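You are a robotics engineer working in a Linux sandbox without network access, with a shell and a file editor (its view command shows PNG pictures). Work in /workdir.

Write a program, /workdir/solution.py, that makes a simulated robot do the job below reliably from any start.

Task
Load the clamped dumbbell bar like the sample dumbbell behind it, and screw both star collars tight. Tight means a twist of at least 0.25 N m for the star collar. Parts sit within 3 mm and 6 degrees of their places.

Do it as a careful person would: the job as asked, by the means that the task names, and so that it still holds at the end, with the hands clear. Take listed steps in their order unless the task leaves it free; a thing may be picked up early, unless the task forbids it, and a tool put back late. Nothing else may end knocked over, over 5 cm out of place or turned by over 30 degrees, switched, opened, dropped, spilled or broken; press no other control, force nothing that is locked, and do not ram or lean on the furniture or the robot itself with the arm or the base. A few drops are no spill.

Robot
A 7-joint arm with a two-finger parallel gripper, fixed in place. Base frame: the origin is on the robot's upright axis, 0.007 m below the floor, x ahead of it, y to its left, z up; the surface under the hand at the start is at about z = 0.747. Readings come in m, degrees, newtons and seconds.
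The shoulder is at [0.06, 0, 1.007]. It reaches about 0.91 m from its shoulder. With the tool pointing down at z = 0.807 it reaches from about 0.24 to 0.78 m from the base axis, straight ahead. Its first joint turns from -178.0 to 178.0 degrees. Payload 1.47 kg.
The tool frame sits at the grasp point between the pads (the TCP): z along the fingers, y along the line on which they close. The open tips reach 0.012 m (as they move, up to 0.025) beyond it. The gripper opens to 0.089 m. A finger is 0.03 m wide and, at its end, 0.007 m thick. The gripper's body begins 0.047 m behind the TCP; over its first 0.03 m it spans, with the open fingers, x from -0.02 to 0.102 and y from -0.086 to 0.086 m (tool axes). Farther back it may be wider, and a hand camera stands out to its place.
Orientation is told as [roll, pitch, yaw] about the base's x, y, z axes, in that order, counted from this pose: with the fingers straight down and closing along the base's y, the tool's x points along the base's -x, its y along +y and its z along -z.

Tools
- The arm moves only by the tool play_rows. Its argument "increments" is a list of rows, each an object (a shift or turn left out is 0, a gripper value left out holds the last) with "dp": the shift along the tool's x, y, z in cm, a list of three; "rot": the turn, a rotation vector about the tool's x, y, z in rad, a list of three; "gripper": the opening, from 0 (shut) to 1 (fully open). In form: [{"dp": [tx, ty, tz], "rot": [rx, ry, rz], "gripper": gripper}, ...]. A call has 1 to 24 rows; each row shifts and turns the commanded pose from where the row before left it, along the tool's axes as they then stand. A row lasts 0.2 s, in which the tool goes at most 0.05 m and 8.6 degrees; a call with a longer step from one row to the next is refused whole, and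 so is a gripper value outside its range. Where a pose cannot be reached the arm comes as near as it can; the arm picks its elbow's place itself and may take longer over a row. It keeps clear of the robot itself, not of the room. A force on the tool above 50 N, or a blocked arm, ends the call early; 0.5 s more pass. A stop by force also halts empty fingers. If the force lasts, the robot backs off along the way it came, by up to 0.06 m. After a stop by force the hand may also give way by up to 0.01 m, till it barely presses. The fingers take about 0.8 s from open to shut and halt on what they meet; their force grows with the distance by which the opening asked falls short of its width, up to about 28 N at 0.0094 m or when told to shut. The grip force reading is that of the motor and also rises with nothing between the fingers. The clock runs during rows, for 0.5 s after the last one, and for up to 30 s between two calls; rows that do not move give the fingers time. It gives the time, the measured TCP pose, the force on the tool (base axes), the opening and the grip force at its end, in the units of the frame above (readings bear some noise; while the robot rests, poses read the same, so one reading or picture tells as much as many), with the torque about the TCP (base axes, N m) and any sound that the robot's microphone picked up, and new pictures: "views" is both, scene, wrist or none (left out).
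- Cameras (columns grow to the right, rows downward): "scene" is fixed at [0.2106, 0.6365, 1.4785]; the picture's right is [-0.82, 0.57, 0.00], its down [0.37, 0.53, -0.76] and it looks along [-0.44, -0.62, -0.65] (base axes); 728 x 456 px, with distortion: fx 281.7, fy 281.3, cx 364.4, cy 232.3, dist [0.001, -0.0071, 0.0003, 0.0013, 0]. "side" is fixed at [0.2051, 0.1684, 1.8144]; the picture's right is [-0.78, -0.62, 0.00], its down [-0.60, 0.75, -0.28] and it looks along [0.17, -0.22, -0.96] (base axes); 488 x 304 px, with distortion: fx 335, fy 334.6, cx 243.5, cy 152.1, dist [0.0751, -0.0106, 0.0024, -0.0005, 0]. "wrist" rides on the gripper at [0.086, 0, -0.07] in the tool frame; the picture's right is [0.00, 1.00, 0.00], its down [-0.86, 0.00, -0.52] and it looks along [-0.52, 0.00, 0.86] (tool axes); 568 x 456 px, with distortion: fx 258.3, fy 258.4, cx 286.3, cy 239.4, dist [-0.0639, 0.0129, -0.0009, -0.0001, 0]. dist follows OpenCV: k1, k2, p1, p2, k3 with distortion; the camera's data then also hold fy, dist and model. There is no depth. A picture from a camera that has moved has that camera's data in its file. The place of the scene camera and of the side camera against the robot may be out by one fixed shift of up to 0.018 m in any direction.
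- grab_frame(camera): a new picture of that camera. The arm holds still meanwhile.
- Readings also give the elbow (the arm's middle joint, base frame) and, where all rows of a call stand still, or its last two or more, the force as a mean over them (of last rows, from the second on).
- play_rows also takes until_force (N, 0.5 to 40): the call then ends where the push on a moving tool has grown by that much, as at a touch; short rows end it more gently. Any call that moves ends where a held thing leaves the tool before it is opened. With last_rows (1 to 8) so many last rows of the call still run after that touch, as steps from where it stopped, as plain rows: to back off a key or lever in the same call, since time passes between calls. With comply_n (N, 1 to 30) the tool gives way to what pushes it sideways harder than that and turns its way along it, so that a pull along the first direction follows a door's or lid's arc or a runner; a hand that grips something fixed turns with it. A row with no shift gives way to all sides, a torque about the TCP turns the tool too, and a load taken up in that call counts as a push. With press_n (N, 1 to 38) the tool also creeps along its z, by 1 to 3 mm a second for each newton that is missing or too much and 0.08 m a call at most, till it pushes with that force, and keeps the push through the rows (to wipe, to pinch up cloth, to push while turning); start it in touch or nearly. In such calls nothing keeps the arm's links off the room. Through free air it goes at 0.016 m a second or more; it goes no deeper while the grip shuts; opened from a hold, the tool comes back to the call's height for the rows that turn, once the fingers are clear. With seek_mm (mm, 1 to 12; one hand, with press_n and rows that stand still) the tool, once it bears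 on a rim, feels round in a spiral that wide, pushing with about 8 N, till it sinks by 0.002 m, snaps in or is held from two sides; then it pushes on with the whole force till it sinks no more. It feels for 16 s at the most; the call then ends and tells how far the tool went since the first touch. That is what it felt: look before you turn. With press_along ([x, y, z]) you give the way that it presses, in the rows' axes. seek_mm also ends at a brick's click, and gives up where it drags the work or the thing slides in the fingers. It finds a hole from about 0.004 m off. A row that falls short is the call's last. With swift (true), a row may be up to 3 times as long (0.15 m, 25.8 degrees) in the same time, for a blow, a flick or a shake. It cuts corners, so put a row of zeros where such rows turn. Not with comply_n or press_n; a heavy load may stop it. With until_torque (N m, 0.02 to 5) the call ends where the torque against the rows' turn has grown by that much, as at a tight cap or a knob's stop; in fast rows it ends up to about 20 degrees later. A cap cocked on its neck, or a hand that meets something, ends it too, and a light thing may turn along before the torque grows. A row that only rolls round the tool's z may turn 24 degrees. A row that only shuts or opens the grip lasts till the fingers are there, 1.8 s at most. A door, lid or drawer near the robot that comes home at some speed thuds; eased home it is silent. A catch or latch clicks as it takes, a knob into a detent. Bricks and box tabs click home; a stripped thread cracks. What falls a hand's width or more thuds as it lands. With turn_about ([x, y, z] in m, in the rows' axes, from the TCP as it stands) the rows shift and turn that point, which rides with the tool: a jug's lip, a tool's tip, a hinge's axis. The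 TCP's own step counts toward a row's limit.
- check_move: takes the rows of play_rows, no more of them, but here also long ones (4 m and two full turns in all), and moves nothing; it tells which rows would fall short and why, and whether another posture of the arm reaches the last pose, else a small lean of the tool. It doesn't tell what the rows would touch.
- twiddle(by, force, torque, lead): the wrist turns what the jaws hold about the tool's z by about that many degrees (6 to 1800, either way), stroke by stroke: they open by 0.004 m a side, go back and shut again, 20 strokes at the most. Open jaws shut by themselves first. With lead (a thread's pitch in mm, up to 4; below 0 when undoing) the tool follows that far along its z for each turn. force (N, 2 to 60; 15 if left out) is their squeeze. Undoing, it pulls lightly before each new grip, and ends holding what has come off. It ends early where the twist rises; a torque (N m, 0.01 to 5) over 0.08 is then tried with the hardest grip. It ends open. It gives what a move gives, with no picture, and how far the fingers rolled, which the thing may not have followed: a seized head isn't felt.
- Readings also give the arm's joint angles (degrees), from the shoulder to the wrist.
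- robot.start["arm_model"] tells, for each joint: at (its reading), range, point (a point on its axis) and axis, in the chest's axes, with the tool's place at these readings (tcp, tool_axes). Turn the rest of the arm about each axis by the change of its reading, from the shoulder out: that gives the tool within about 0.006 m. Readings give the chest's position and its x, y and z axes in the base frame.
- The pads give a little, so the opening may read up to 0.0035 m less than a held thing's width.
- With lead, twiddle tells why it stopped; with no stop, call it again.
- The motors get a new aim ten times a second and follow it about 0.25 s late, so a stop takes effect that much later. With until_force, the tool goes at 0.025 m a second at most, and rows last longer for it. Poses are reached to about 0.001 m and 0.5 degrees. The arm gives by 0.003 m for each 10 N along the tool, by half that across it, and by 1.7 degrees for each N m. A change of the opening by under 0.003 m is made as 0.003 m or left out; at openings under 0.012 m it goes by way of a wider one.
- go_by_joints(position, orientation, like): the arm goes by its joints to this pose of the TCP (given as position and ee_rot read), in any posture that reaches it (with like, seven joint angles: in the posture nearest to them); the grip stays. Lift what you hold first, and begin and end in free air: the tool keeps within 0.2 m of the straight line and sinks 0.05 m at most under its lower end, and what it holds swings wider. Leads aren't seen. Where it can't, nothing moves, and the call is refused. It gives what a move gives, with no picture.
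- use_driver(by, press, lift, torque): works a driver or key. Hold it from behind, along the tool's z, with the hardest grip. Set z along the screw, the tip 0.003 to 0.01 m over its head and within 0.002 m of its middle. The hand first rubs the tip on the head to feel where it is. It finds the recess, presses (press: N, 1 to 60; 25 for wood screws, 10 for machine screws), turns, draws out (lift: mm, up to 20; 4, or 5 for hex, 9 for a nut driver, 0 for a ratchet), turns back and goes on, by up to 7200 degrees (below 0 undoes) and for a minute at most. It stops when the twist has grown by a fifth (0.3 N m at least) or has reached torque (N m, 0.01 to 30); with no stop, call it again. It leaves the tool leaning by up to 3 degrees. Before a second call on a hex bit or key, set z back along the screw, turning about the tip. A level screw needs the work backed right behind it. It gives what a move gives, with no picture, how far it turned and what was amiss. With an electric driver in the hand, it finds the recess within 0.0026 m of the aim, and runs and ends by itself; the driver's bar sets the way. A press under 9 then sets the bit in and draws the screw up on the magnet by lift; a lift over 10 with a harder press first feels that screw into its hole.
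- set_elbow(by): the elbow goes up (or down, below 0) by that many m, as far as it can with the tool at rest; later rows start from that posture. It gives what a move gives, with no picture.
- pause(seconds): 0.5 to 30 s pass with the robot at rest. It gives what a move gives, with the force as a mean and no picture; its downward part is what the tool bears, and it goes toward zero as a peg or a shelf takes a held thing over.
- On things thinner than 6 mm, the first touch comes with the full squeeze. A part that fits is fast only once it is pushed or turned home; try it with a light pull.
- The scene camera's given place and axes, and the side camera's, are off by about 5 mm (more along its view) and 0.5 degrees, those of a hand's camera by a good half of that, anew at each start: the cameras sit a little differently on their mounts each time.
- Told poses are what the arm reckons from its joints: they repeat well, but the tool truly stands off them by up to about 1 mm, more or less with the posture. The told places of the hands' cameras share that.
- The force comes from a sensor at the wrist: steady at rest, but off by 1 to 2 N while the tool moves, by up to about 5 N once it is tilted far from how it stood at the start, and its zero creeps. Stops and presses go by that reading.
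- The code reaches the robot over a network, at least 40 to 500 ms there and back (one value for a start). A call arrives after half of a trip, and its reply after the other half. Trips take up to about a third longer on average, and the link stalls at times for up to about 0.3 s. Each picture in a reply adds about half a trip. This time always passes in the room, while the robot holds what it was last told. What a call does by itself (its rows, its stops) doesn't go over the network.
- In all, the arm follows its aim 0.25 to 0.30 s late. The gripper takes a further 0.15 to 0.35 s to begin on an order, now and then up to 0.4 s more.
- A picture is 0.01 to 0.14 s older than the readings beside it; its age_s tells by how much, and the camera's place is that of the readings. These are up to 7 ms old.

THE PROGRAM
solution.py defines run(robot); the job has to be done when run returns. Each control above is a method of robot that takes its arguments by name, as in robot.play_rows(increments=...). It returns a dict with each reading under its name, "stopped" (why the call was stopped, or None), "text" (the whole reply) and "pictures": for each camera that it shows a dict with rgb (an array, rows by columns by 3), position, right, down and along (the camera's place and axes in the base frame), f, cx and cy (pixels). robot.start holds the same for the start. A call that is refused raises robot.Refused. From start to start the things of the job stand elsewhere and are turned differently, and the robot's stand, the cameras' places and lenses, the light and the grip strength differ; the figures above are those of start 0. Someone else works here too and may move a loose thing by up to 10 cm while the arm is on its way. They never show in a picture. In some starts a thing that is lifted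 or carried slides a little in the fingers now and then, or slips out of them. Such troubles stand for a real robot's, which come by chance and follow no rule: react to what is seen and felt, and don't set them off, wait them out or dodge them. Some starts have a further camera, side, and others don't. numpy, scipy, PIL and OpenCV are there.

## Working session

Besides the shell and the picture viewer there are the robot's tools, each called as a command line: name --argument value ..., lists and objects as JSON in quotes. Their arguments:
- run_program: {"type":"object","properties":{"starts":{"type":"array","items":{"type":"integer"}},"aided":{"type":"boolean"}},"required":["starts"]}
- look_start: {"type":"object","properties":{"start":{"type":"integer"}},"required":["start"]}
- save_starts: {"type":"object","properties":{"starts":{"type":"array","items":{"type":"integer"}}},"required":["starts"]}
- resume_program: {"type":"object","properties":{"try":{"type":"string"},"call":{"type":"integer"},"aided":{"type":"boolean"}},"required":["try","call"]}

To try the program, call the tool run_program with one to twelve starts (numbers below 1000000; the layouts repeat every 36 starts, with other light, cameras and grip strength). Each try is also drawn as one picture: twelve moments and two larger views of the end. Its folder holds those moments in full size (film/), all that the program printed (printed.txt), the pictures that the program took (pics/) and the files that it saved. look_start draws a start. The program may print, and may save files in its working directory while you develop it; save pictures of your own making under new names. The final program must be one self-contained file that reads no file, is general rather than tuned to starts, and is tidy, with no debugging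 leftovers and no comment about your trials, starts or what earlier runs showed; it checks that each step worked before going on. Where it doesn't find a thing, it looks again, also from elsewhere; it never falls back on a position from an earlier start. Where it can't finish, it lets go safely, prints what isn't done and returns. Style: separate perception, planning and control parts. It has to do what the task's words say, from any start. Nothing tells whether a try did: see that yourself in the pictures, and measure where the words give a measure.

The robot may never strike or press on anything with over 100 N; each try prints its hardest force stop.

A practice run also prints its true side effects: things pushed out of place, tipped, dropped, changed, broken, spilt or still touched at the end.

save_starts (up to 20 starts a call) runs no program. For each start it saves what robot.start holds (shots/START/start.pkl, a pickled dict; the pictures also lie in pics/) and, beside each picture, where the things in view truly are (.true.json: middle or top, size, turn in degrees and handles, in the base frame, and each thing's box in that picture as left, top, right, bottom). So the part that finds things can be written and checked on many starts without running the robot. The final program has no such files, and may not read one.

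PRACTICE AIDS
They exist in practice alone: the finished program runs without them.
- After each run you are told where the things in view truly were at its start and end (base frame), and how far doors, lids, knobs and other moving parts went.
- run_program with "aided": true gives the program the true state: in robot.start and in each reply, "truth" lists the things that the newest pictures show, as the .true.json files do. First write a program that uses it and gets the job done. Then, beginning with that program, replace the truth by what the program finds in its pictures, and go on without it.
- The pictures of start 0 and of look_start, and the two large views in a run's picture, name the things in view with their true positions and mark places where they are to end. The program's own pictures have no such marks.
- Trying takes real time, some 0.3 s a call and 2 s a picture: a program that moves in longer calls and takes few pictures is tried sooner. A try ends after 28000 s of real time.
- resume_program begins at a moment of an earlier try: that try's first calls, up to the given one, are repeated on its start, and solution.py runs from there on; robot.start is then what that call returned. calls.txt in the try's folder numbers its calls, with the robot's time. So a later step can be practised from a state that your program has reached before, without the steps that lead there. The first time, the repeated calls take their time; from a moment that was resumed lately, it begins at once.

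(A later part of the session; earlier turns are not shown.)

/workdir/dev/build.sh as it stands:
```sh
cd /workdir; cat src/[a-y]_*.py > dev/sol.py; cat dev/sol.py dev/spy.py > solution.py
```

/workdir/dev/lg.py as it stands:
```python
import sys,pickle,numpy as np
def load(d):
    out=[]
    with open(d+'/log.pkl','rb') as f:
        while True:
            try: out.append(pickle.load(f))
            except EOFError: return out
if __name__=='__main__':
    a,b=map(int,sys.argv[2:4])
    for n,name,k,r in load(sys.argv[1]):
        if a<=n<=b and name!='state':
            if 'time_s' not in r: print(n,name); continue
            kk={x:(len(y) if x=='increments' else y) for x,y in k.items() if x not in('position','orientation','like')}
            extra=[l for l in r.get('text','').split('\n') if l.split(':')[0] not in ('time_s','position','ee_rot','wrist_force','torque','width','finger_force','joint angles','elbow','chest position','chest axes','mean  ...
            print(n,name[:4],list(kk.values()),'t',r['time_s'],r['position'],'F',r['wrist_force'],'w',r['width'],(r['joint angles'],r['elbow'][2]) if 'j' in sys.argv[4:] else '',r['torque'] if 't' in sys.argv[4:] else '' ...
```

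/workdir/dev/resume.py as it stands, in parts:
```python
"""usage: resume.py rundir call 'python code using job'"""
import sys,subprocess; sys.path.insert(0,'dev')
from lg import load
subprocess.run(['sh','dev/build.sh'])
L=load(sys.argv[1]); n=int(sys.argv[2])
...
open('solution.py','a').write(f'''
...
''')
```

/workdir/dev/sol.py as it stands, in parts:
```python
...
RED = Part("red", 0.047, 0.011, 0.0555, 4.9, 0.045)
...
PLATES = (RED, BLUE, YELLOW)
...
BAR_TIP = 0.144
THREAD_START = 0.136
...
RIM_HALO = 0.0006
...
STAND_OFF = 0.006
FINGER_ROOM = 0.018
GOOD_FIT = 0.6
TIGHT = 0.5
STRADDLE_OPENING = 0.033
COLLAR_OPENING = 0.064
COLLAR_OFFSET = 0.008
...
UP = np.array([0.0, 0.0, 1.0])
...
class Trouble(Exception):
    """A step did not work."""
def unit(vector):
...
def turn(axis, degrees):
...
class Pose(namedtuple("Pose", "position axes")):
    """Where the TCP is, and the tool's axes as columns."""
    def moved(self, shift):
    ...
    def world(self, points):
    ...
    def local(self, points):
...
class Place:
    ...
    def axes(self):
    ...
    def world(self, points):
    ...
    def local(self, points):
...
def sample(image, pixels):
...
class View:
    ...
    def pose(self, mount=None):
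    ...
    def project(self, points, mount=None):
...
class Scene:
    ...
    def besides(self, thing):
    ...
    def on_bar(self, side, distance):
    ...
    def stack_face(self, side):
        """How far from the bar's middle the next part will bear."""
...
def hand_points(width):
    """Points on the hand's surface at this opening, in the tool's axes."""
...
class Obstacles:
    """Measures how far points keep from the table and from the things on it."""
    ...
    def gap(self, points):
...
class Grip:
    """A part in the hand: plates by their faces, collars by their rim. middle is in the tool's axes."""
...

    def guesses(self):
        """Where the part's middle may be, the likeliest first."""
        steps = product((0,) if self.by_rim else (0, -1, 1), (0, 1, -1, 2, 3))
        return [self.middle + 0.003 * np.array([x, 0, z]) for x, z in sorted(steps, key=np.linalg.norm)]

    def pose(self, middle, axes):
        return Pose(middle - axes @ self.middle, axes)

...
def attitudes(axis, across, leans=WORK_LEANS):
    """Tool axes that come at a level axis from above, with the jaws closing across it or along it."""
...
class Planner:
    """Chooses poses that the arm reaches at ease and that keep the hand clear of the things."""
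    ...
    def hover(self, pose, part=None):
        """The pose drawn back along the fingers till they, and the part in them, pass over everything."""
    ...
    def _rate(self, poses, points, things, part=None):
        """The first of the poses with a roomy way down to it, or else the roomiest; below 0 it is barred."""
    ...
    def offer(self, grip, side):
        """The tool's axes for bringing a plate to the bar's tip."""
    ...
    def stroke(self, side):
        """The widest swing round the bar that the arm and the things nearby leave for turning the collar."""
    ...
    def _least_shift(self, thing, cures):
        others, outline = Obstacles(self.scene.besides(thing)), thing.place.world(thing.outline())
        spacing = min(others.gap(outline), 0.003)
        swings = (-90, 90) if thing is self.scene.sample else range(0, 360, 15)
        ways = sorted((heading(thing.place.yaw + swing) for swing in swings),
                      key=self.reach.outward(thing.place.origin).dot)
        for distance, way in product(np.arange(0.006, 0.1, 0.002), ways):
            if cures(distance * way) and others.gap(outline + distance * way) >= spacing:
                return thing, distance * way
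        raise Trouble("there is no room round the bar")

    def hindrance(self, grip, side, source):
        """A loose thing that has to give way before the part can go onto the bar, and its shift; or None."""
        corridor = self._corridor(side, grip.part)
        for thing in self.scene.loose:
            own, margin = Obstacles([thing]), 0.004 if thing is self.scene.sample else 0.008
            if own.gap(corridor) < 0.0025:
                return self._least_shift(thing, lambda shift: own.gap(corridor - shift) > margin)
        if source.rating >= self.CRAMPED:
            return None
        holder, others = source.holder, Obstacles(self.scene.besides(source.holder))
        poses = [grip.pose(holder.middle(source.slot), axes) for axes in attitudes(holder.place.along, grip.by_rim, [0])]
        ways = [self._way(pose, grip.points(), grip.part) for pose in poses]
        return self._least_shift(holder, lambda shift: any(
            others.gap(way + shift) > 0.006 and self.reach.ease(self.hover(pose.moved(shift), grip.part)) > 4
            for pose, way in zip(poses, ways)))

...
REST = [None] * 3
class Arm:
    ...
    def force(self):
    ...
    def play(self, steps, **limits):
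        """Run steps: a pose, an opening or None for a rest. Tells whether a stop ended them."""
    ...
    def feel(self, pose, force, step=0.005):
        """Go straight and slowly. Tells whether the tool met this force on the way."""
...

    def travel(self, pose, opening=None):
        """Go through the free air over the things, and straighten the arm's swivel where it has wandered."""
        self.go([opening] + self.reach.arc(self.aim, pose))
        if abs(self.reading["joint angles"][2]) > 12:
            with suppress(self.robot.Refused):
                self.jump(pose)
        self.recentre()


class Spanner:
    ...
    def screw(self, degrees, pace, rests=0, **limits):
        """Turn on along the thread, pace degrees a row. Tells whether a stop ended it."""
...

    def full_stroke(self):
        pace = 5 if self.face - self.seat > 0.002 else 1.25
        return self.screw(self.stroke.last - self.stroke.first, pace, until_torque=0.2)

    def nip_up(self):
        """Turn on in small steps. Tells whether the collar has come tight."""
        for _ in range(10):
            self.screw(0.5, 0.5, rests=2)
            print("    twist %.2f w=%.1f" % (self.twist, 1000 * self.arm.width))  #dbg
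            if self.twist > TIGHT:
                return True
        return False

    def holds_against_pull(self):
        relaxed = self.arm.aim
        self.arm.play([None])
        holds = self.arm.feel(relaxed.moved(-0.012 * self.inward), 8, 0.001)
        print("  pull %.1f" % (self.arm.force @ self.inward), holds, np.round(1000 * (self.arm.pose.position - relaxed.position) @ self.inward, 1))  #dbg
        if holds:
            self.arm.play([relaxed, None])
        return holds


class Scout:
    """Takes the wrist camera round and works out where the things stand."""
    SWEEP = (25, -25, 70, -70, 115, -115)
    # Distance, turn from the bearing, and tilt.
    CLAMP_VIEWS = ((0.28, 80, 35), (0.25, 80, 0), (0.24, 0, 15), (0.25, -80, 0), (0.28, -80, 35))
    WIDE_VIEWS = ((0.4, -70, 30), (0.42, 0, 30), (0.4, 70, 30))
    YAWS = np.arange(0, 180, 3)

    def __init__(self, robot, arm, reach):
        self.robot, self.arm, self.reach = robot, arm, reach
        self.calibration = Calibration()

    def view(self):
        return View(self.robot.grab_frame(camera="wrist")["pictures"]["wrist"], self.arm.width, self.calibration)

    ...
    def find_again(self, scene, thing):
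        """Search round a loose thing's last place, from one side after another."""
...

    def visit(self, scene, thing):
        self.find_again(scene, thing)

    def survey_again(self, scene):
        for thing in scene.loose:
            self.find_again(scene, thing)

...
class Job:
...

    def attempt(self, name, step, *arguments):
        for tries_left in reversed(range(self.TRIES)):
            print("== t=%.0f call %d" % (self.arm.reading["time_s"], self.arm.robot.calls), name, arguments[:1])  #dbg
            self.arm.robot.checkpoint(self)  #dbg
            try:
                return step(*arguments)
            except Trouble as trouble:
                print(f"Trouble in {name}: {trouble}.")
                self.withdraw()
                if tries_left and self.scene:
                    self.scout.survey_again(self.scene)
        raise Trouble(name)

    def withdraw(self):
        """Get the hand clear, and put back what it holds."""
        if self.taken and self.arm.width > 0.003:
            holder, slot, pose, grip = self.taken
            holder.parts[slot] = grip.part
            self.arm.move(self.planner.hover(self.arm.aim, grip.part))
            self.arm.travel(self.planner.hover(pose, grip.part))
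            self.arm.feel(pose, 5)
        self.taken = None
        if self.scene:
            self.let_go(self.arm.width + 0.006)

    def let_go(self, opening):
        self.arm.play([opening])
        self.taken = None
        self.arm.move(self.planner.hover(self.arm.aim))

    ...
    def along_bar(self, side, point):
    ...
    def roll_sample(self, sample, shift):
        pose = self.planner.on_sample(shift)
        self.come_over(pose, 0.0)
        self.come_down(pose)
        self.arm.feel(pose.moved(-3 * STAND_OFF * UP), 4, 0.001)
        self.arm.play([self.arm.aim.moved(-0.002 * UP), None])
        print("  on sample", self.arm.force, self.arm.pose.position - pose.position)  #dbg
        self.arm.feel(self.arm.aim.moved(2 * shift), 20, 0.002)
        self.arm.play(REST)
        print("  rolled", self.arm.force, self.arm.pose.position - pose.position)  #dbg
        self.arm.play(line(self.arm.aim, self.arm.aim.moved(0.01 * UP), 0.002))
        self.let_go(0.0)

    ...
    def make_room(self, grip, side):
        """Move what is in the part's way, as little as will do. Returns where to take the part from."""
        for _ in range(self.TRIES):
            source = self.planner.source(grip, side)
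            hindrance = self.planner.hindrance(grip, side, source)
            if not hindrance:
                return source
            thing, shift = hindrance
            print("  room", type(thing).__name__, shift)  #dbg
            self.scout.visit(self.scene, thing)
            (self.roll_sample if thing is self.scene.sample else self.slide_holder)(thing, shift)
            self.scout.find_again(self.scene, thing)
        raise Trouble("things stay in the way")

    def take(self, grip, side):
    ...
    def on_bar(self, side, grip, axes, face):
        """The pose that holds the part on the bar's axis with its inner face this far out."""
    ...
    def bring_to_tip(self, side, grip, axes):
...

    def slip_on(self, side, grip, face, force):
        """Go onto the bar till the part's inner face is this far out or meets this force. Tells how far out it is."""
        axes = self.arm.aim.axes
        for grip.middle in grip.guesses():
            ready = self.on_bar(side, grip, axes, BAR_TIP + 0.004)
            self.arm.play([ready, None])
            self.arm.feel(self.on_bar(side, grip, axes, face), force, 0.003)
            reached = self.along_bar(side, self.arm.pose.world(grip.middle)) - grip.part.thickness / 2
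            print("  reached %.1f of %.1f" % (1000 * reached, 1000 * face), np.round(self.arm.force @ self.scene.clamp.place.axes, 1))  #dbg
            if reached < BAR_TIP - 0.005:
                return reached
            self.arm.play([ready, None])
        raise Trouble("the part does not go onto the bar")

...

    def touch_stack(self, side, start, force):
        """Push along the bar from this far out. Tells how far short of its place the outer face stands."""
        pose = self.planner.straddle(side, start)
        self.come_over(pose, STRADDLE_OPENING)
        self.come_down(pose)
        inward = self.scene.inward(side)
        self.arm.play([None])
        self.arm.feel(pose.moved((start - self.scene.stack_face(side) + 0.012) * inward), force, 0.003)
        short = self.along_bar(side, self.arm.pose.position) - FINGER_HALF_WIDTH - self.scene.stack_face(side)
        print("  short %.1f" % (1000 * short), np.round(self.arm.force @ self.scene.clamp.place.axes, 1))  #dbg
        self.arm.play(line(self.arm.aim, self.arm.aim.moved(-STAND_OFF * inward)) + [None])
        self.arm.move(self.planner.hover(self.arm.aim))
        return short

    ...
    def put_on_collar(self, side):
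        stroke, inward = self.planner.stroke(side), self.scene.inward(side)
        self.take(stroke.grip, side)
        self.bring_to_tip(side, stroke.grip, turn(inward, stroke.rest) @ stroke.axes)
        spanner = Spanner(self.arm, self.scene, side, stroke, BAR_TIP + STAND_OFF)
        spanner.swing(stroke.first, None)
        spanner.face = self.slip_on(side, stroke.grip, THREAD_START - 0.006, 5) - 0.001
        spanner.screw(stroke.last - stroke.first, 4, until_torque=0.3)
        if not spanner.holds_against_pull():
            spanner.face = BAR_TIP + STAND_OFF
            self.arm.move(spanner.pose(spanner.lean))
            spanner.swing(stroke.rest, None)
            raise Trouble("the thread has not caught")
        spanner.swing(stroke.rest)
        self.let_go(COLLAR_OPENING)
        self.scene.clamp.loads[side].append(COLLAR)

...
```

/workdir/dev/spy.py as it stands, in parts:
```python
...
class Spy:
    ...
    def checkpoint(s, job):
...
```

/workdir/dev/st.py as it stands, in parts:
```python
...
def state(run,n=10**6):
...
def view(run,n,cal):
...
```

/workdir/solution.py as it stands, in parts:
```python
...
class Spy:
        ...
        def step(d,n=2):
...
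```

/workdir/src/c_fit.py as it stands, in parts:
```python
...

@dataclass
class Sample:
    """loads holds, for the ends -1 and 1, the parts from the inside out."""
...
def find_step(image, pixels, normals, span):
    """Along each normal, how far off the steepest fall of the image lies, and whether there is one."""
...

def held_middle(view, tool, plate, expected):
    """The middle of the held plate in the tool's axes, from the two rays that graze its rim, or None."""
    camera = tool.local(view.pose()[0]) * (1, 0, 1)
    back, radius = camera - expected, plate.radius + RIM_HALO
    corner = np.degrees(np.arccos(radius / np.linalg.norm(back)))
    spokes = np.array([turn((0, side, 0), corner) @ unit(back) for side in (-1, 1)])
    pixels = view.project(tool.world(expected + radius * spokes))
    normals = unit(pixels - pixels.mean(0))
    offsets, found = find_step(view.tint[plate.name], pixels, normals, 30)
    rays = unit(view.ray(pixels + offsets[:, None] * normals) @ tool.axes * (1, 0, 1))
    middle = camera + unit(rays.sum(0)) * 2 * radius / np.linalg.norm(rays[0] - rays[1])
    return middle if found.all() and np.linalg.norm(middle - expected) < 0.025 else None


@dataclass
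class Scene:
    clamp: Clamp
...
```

View /workdir/tmp/a.png

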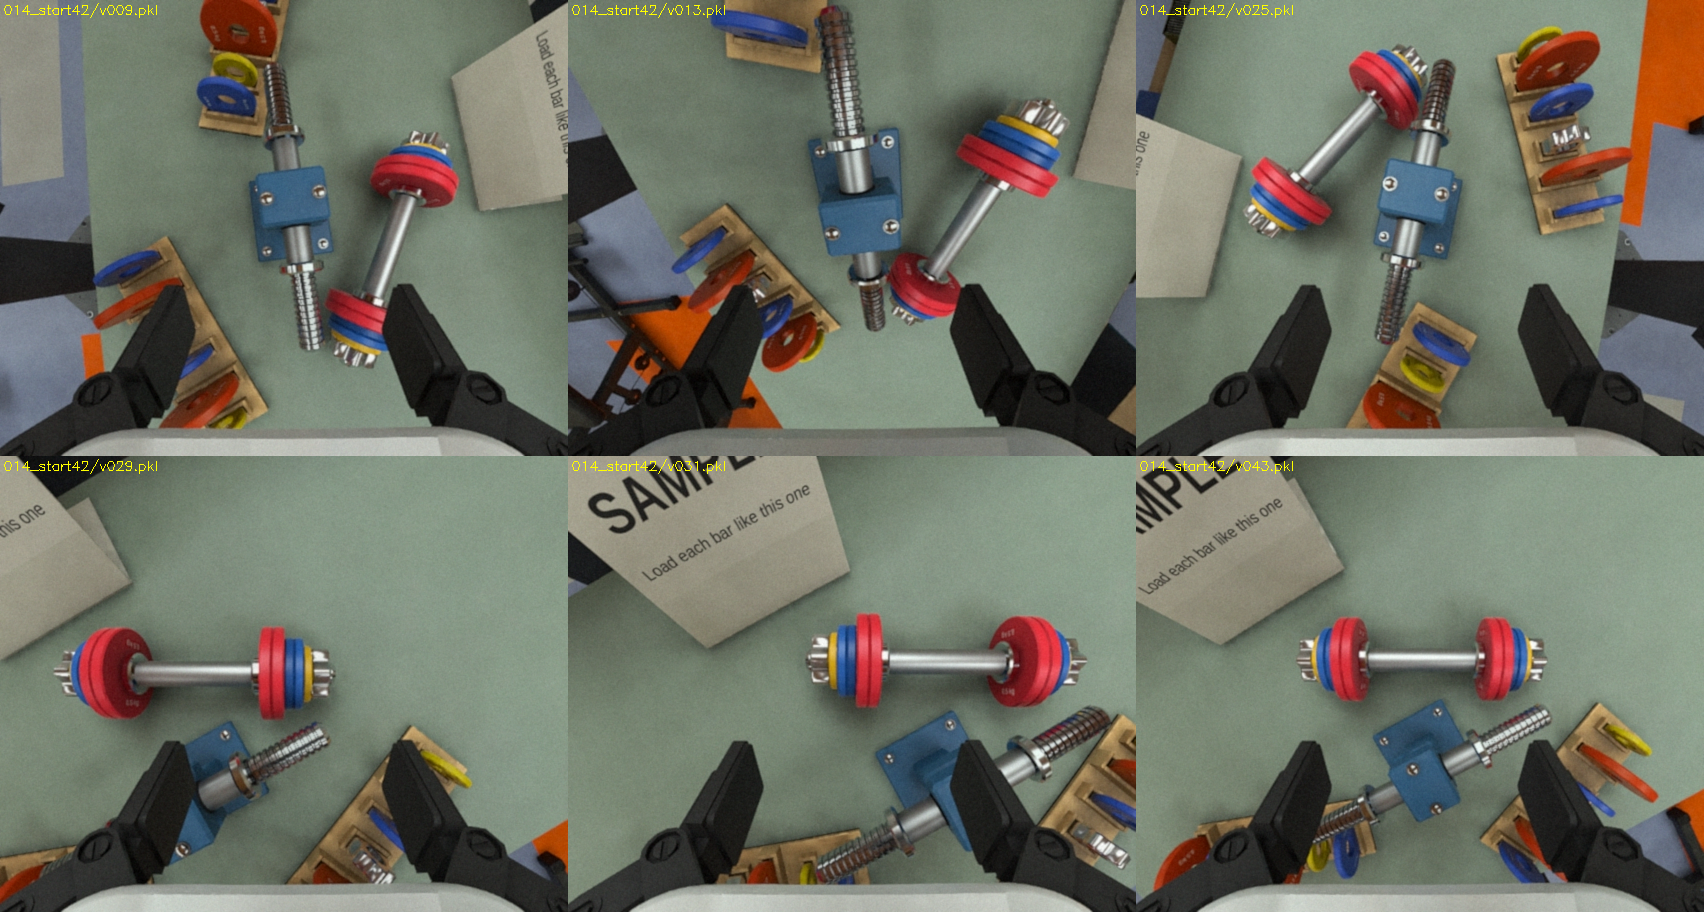

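```bash
cd /workdir && cat > tmp/e1.py <<'E'
from st import *
reach,scene,cal=state('runs/014_start42',39); pl=Planner(reach,scene)
place=scene.sample.place; print(place, scene.clamp.place)
for x in (-0.04,-0.02,0,0.02,0.04):
    mid=place.world((x,0,RED.radius))
    poses=[Pose(mid-0.013*a[:,2],a) for a in attitudes(place.along,True)]
    r,p=pl._rate(poses,hand_points(0.036),scene.besides(scene.sample)); print(x,mid,r,p.axes[:,2],p.axes[:,0], Obstacles([scene.sample]).gap(p.world(hand_points(0.036))))
E
PYTHONPATH=dev python tmp/e1.py
```

```text
Traceback (most recent call last):
  File "/workdir/tmp/e1.py", line 1, in <module>
    from st import *
  File "/workdir/dev/st.py", line 2, in <module>
    from lg import load; from sol import *
                         ^^^^^^^^^^^^^^^^^
  File "/workdir/dev/sol.py", line 11, in <module>
    import cv2
ModuleNotFoundError: No module named 'cv2'
```

```bash
cd /workdir && echo $PYTHONPATH; cat > dev/py <<'E'
#!/bin/sh
PYTHONPATH=/workdir/dev:$PYTHONPATH exec python "$@"
E
chmod +x dev/py; dev/py tmp/e1.py
```

```text
Place(origin=array([0.722, 0.417, 0.732]), yaw=95.61499782908699) Place(origin=array([0.6  , 0.403, 0.732]), yaw=124.63081470504086)
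-0.04 [0.726 0.378 0.779] -0.03812613131008724 [ 0.207  0.02  -0.978] [-0.098  0.995  0.   ] 0.0035453892923816843
-0.02 [0.724 0.398 0.779] -0.4727552003239675 [ 0.308  0.03  -0.951] [-0.098  0.995  0.   ] 0.003545752151533188
0 [0.722 0.417 0.779] -0.1882923882984529 [ 0.308  0.03  -0.951] [-0.098  0.995  0.   ] 0.01102264421937893
0.02 [0.72  0.437 0.779] -0.9675550222201929 [ 0.405  0.04  -0.914] [-0.098  0.995  0.   ] 0.003567076168635719
0.04 [0.718 0.457 0.779] -0.9675550222201929 [ 0.405  0.04  -0.914] [-0.098  0.995  0.   ] 0.003567076360121213
```

```bash
cd /workdir && python dev/resume.py runs/014_start42 43 'shift=np.array([0.0199,0.002,0]); way=unit(shift); place=scene.sample.place
pose=planner.on_sample(shift)
job.come_over(pose,0.0); job.come_down(pose); arm.play(REST); f0=arm.force
arm.feel(pose.moved(-0.018*UP),4,0.001)
for _ in range(4):
    arm.play([arm.aim.moved(-0.002*UP)]+REST); print("press",np.round(arm.force-f0,1),np.round(1000*(arm.pose.position-pose.position),1))
    if (arm.force-f0)[2]>14: break
for _ in range(8):
    arm.play([arm.aim.moved(0.003*way)]+REST); print("roll",np.round(arm.force-f0,1),np.round(1000*(arm.pose.position-pose.position),1))
arm.play(line(arm.aim,arm.aim.moved(0.014*UP),0.002)); job.let_go(0.0)
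scout.find_again(scene,scene.sample); place=scene.sample.place
mid=place.world((-0.036,0,RED.radius))
r,pose=planner._rate([Pose(mid-0.016*a[:,2],a) for a in attitudes(place.along,True)],hand_points(0.036),scene.besides(scene.sample)); print(r)
job.come_over(pose,0.036); job.come_down(pose); arm.play(REST); f0=arm.force
for _ in range(14):
    arm.play([arm.aim.moved(0.003*way)]+REST); print("push",np.round(arm.force-f0,1),np.round(1000*(arm.pose.position-pose.position),1))
    if np.linalg.norm(arm.force-f0)>36 or (arm.pose.position-pose.position)@way>0.02: break
arm.play([Pose(arm.pose.position-0.002*way,arm.aim.axes)]+REST); job.let_go(0.036)
scout.find_again(scene,scene.sample)
'
```

```text
(no output)
```

resume_program --try "014_start42" --call 43 --aided true

```text
start 42: the program crashed; ended at 146 s after 39 calls; force stops 0; side effects: db sample is still touched; picture: runs/018_start42/film.png
truly, at the start (base frame, m): red weight plate middle [0.441, 0.577, 0.787], turned 17.0 degrees; red weight plate middle [0.402, 0.703, 0.787], turned 17.0 degrees; blue weight plate middle [0.466, 0.493, 0.776], turned 17.0 degrees; blue weight plate middle [0.415, 0.661, 0.776], turned 17.0 degrees; yellow weight plate middle [0.453, 0.535, 0.768], turned 17.0 degrees; red weight plate middle [0.497, 0.231, 0.787], turned 58.0 degrees; red weight plate middle [0.609, 0.161, 0.787], turned 58.0 degrees; blue weight plate middle [0.459, 0.254, 0.776], turned 58.0 degrees; blue weight plate middle [0.571, 0.185, 0.776], turned 58.0 degrees; yellow weight plate middle [0.646, 0.138, 0.768], turned 58.0 degrees; star collar middle [0.428, 0.619, 0.767], turned -72.0 degrees; star collar middle [0.534, 0.208, 0.767], turned -30.0 degrees; slotted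 plate holder middle [0.553, 0.196, 0.744], turned -32.0 degrees
truly, at the end (base frame, m): red weight plate middle [0.441, 0.577, 0.787], turned 17.0 degrees; red weight plate middle [0.402, 0.703, 0.787], turned 17.0 degrees; blue weight plate middle [0.466, 0.493, 0.776], turned 17.0 degrees; blue weight plate middle [0.415, 0.661, 0.776], turned 17.0 degrees; yellow weight plate middle [0.453, 0.535, 0.768], turned 17.0 degrees; red weight plate middle [0.497, 0.231, 0.787], turned 58.0 degrees; red weight plate middle [0.609, 0.161, 0.787], turned 58.0 degrees; blue weight plate middle [0.459, 0.254, 0.776], turned 58.0 degrees; blue weight plate middle [0.571, 0.185, 0.776], turned 58.0 degrees; yellow weight plate middle [0.646, 0.138, 0.768], turned 58.0 degrees; star collar middle [0.428, 0.619, 0.767], turned -72.0 degrees; star collar middle [0.534, 0.208, 0.767], turned -30.0 degrees; sample dumbbell middle [0.744, 0.419, 0.779], turned -84.0 degrees; sample sign middle [0.828, 0.648, 0.812], turned -56.0 degrees; slotted plate holder middle [0.553, 0.196, 0.744], turned -32.0 degrees; slotted plate holder middle [0.434, 0.598, 0.744], turned -73.0 degrees
press [-0.7 -0.2  2.4] [ 0.1 -0.1 -6.9]
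press [-2.2 -1.1  4.7] [ 0.1 -0.1 -6.9]
press [-3.5 -1.8  6.9] [ 0.  -0.1 -6.9]
press [-4.8 -2.5  9.2] [ 0.  -0.2 -6.9]
roll [-5.5 -2.6  9.3] [ 2.3  0.  -6.2]
roll [-4.2 -2.2  9.6] [ 7.   0.5 -5.7]
roll [-3.6 -1.2  9.7] [ 9.3  0.9 -5.5]
roll [-1.9 -1.3  9.8] [13.8  1.  -4.8]
roll [-0.4 -1.3  9.4] [16.9  1.6 -4.7]
roll [ 0.5 -0.8  8.7] [20.   2.  -4.6]
roll [ 1.5 -0.2  8.8] [23.3  2.1 -4.7]
roll [2.7 0.2 8. ] [26.6  2.5 -5.1]
  again Sample 0.98 [ -0.1 -18.9   0. ] -0.0
0.7047396366151315
push [-0.2  0.2 -0.3] [ 2.2 -0.1  0.8]
push [-2.4 -0.7 -0.2] [4.9 0.5 0.5]
push [-5.6 -1.4 -0.6] [ 5.7  1.  -0.9]
push [-7.1 -1.2 -0.3] [ 9.   1.9 -1.2]
push [-6.8 -0.2 -0.2] [ 8.9  1.8 -1.3]
Traceback (most recent call last):
  File "solution.py", line 1538, in run
    arm.play([arm.aim.moved(0.003*way)]+REST); print("push",np.round(arm.force-f0,1),np.round(1000*(arm.pose.position-pose.position),1))
    ~~~~~~~~^^^^^^^^^^^^^^^^^^^^^^^^^^^^^^^^^
  File "solution.py", line 1018, in play
    raise Trouble("a pose is out of reach")
<run_path>.Trouble: a pose is out of reach
```

```bash
cd /workdir; python - <<'E'
p='src/c_fit.py'; s=open(p).read()
a=s.index("def held_middle("); b=s.index("@dataclass\nclass Scene")
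s=s[:a]+'''def held_middle(view, tool, plate, expected):
    """The held plate's middle as the ray that grazes its far rim tells it, and the direction that this leaves open.

    All in the tool's axes.
    """
    camera = tool.local(view.pose()[0]) * (1, 0, 1)
    back, radius = camera - expected, plate.radius + RIM_HALO
    spoke = turn((0, -1, 0), np.degrees(np.arccos(radius / np.linalg.norm(back)))) @ unit(back)
    rim, hub = view.project(tool.world([[expected + radius * spoke], [expected]]))
    offset, found = find_step(view.tint[plate.name], rim, unit(rim - hub), 30)
    ray = unit(view.ray(rim + found * offset * unit(rim - hub))[0] @ tool.axes * (1, 0, 1))
    spoke = np.cross((0, 1, 0), ray)
    return expected + (back @ spoke - radius) * spoke, ray


'''+s[b:]
open(p,'w').write(s)
E
sh dev/build.sh; cat > tmp/e2.py <<'E'
from st import *
import glob,pickle
for run in sorted(glob.glob('runs/01[124]_*')):
    reach,sc,cal=state(run)
    out=[]
    for f in sorted(glob.glob(run+'/v*.pkl')):
        d=pickle.load(open(f,'rb'))
        if 0.004<d['width']<0.0125 and 'tool' in d:
            v=view(run,int(f[-7:-4]),cal)
            plate=max(PLATES,key=lambda p:v.colour[p.name][150:260,280:292].mean())
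            e=np.array([0,0,plate.reach]); m,ray=held_middle(v,v.tool,plate,e)
            out.append('%s %s %.1f'%(f[-7:-4],plate.name[0],1000*(m-e)[0]))
    print(run,out,ray if out else '')
E
dev/py tmp/e2.py
```

```text
runs/011_start23 ['052 r 0.7', '075 r 1.2', '096 b 0.2', '117 b -0.6', '140 y -0.2'] [-0.421 -0.     0.907]
runs/012_start23 ['040 r -0.2', '063 r -0.1', '084 b 0.5', '105 b -0.2', '126 y 0.1', '170 r 0.1', '193 r 0.2', '215 b 0.2', '238 b 0.2', '260 y 0.4'] [-0.418 -0.     0.909]
runs/012_start42 [] 
runs/012_start44 ['033 r 0.3', '055 r 0.4', '076 b -0.7', '097 b 0.6', '119 y 0.4'] [-0.418 -0.     0.908]
runs/012_start53 [] 
runs/014_start39 ['052 r 0.3', '080 r -0.6', '108 b 1.5', '136 b -0.5', '164 y 0.6'] [-0.446 -0.     0.895]
runs/014_start42 [] 
runs/014_start44 ['049 r -0.3', '077 r 0.8', '158 r 2.4', '185 b -0.2', '212 b -0.8', '239 y -0.3'] [-0.426 -0.     0.905]
runs/014_start53 ['068 r 0.4', '089 r 0.6', '112 b 0.7', '139 b 3.4', '164 y 0.7'] [-0.435  0.     0.9  ]
```

```bash
cd /workdir && python - <<'E'
def sub(p,a,b):
    s=open(p).read(); assert s.count(a)==1,(p,a,s.count(a)); open(p,'w').write(s.replace(a,b))
def between(p,a,b,new):
    s=open(p).read(); i=s.index(a); j=s.index(b,i); open(p,'w').write(s[:i]+new+s[j:])
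open('dev/ed.py','w').write('''def sub(p,a,b):
    p='/workdir/src/'+p+'.py'; s=open(p).read(); assert s.count(a)==1,(p,a,s.count(a)); open(p,'w').write(s.replace(a,b))
def between(p,a,b,new):
    p='/workdir/src/'+p+'.py'; s=open(p).read(); i=s.index(a); j=s.index(b,i) if b else len(s); open(p,'w').write(s[:i]+new+s[j:])
''')
E
cat > tmp/ed1.py <<'E'
from ed import *
between('n_plan','    def guesses(self):','    def pose(self, middle, axes):','''    def guesses(self, seen, doubt):
        """Where the part's middle may be, the likeliest first: it may have slid along doubt unseen."""
        aside = np.cross((1, 0, 0) if self.by_rim else (0, 1, 0), doubt)
        steps = sorted(product((0, 1, -1, 2, 3, 4), (0, 1, -1)), key=lambda step: np.abs(step) @ (1, 3))
        return [self.middle] + [seen + 0.004 * (along * doubt + across * aside) for along, across in steps]

''')
sub('n_plan','''        swings = (-90, 90) if thing is self.scene.sample else range(0, 360, 15)
''','''        swings, distances = range(0, 360, 15), np.arange(0.006, 0.1, 0.002)
        if thing is self.scene.sample:
            swings, distances = (-90, 90), SAMPLE_ROLL * np.arange(1, 3)
''')
sub('n_plan','product(np.arange(0.006, 0.1, 0.002), ways)','product(distances, ways)')
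sub('a_head','TIGHT = 0.5\n','TIGHT = 0.5\nSAMPLE_ROLL = 0.018\n')
sub('n_plan','0.004 if thing is self.scene.sample else 0.008','0.003 if thing is self.scene.sample else 0.008')
sub('p_arm','''                    raise Trouble("a pose is out of reach")
                return True''','''                    raise Trouble("a pose is out of reach")
                if "left the tool" in self.reading["stopped"]:
                    raise Trouble("the part has slipped out of the fingers")
                return True''')
between('p_arm','    def full_stroke(self):','    def holds_against_pull','''    def full_stroke(self):
        pace = 5 if self.face - self.seat > 0.002 else 1.25
        return self.screw(self.stroke.last - self.stroke.first, pace, until_torque=0.3)

    def nip_up(self):
        """Turn on in small steps. Tells whether the collar has stood the full twist three times."""
        firm = 0
        for _ in range(16):
            self.screw(0.5, 0.5, rests=2)
            print("    twist %.2f w=%.1f" % (self.twist, 1000 * self.arm.width))  #dbg
            firm += self.twist > TIGHT
            if firm == 3:
                return True
        return False

''')
sub('p_arm','''    def travel(self, pose, opening=None):''','''    def bear_down(self, force):
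        """Sink onto what is just under the fingers till it bears this force."""
        self.play(REST)
        unloaded = self.force
        self.feel(self.aim.moved(-3 * STAND_OFF * UP), 4, 0.001)
        for _ in range(6):
            self.play([self.aim.moved(-0.002 * UP)] + REST)
            if (self.force - unloaded)[2] > force:
                return
        raise Trouble("there is nothing under the fingers")

    def travel(self, pose, opening=None):''')
between('q_scout','    def visit(','    def survey_again','')
sub('q_scout','    WIDE_VIEWS = ((0.4, -70, 30), (0.42, 0, 30), (0.4, 70, 30))\n','')
sub('r_job','self.scout.visit(','self.scout.find_again(')
sub('r_job','''        self.arm.feel(pose.moved(-3 * STAND_OFF * UP), 4, 0.001)
        self.arm.play([self.arm.aim.moved(-0.002 * UP), None])
''','''        self.arm.bear_down(9)
''')
sub('r_job','self.arm.aim.moved(0.01 * UP), 0.002))','self.arm.aim.moved(0.014 * UP), 0.002))')
between('r_job','    def slip_on(','    def touch_stack','''    def slip_on(self, side, grip, guesses, face, force):
        """Go onto the bar till the part's inner face is this far out or meets this force. Tells how far out it is."""
        axes = self.arm.aim.axes
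        for grip.middle in guesses:
            ready = self.on_bar(side, grip, axes, BAR_TIP + 0.004)
            self.arm.play([ready, None])
            self.arm.feel(self.on_bar(side, grip, axes, face), force, 0.003)
            reached = self.along_bar(side, self.arm.pose.world(grip.middle)) - grip.part.thickness / 2
            print("  reached %.1f of %.1f" % (1000 * reached, 1000 * face), np.round(self.arm.force @ self.scene.clamp.place.axes, 1))  #dbg
            if reached < BAR_TIP - 0.005:
                return reached
            self.arm.play([ready, None])
        raise Trouble("the part does not go onto the bar")

    def put_on_plate(self, side, plate):
        grip = Grip(plate, np.array([0, 0, plate.reach]))
        self.take(grip, side)
        self.bring_to_tip(side, grip, self.planner.offer(grip, side))
        guesses = grip.guesses(*held_middle(self.scout.view(), self.arm.pose, plate, grip.middle))
        print("  held", np.round(1000 * (guesses[1] - grip.middle), 1))  #dbg
        self.slip_on(side, grip, guesses, self.scene.stack_face(side) + FINGER_ROOM, 10)
        self.let_go(plate.thickness + 0.006)
        self.scene.clamp.loads[side].append(plate)

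''')
sub('r_job','''        spanner.face = self.slip_on(side, stroke.grip, THREAD_START - 0.006, 5) - 0.001
''','''        guesses = stroke.grip.guesses(stroke.grip.middle, UP)
        spanner.face = self.slip_on(side, stroke.grip, guesses, THREAD_START - 0.006, 5) - 0.001
''')
between('r_job','    def attempt(','    def let_go','''    def attempt(self, name, step, *arguments):
        for number in range(self.TRIES):
            print("== t=%.0f call %d" % (self.arm.reading["time_s"], self.arm.robot.calls), name, arguments[:1])  #dbg
            self.arm.robot.checkpoint(self)  #dbg
            try:
                if number and self.scene:
                    self.scout.survey_again(self.scene)
                return step(*arguments)
            except (Trouble, self.arm.robot.Refused) as trouble:
                print(f"Trouble in {name}: {trouble}.")
                self.withdraw()
        raise Trouble(name)

    def withdraw(self):
        """Get the hand clear, and put back what it holds."""
        if self.taken and self.arm.width > 0.003:
            holder, slot, pose, grip = self.taken
            with suppress(Trouble):
                if not self.arm.feel(self.planner.hover(self.arm.aim, grip.part), 12):
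                    self.arm.travel(self.planner.hover(pose, grip.part))
                    self.arm.feel(pose, 5)
                    holder.parts[slot] = grip.part
        if self.scene:
            with suppress(Trouble):
                self.let_go(self.arm.width + 0.006)

''')
E
dev/py tmp/ed1.py && sh dev/build.sh && timeout 580 python dev/t7.py "[6,12,21]" 2>&1 | tail -20 | cut -c1-250
```

```text
6 | SHIFT Sample0 18 h24 r6/6/0 r24/6/0 b0/6/0 b18/6/0 y0/6/0 SHIFT Holder2 22 h5 C0 in -30..4@0 | r0/6/0 r0/6/0 b0/6/6 b0/6/6 y0/6/6 C0 in -2..32@2 9s
12 | b6 C0 in -22..22@0 | SHIFT Sample0 18 h18 b6 C0 in -24..26@0 3s
21 | y12(0.4) C0 in -10..30@0 | C0 in -28..12@0 3s
```

```bash
cd /workdir && cat >> dev/spy.py <<'E'
import builtins
def print(*a):
    with open('dbg.txt', 'a') as f: builtins.print(*a, file=f)
    if str(a[0]).startswith(('Trouble', 'Not done', 'Both', '  !!', '>')): builtins.print(*a)
E
sh dev/build.sh
```

```text
(no output)
```

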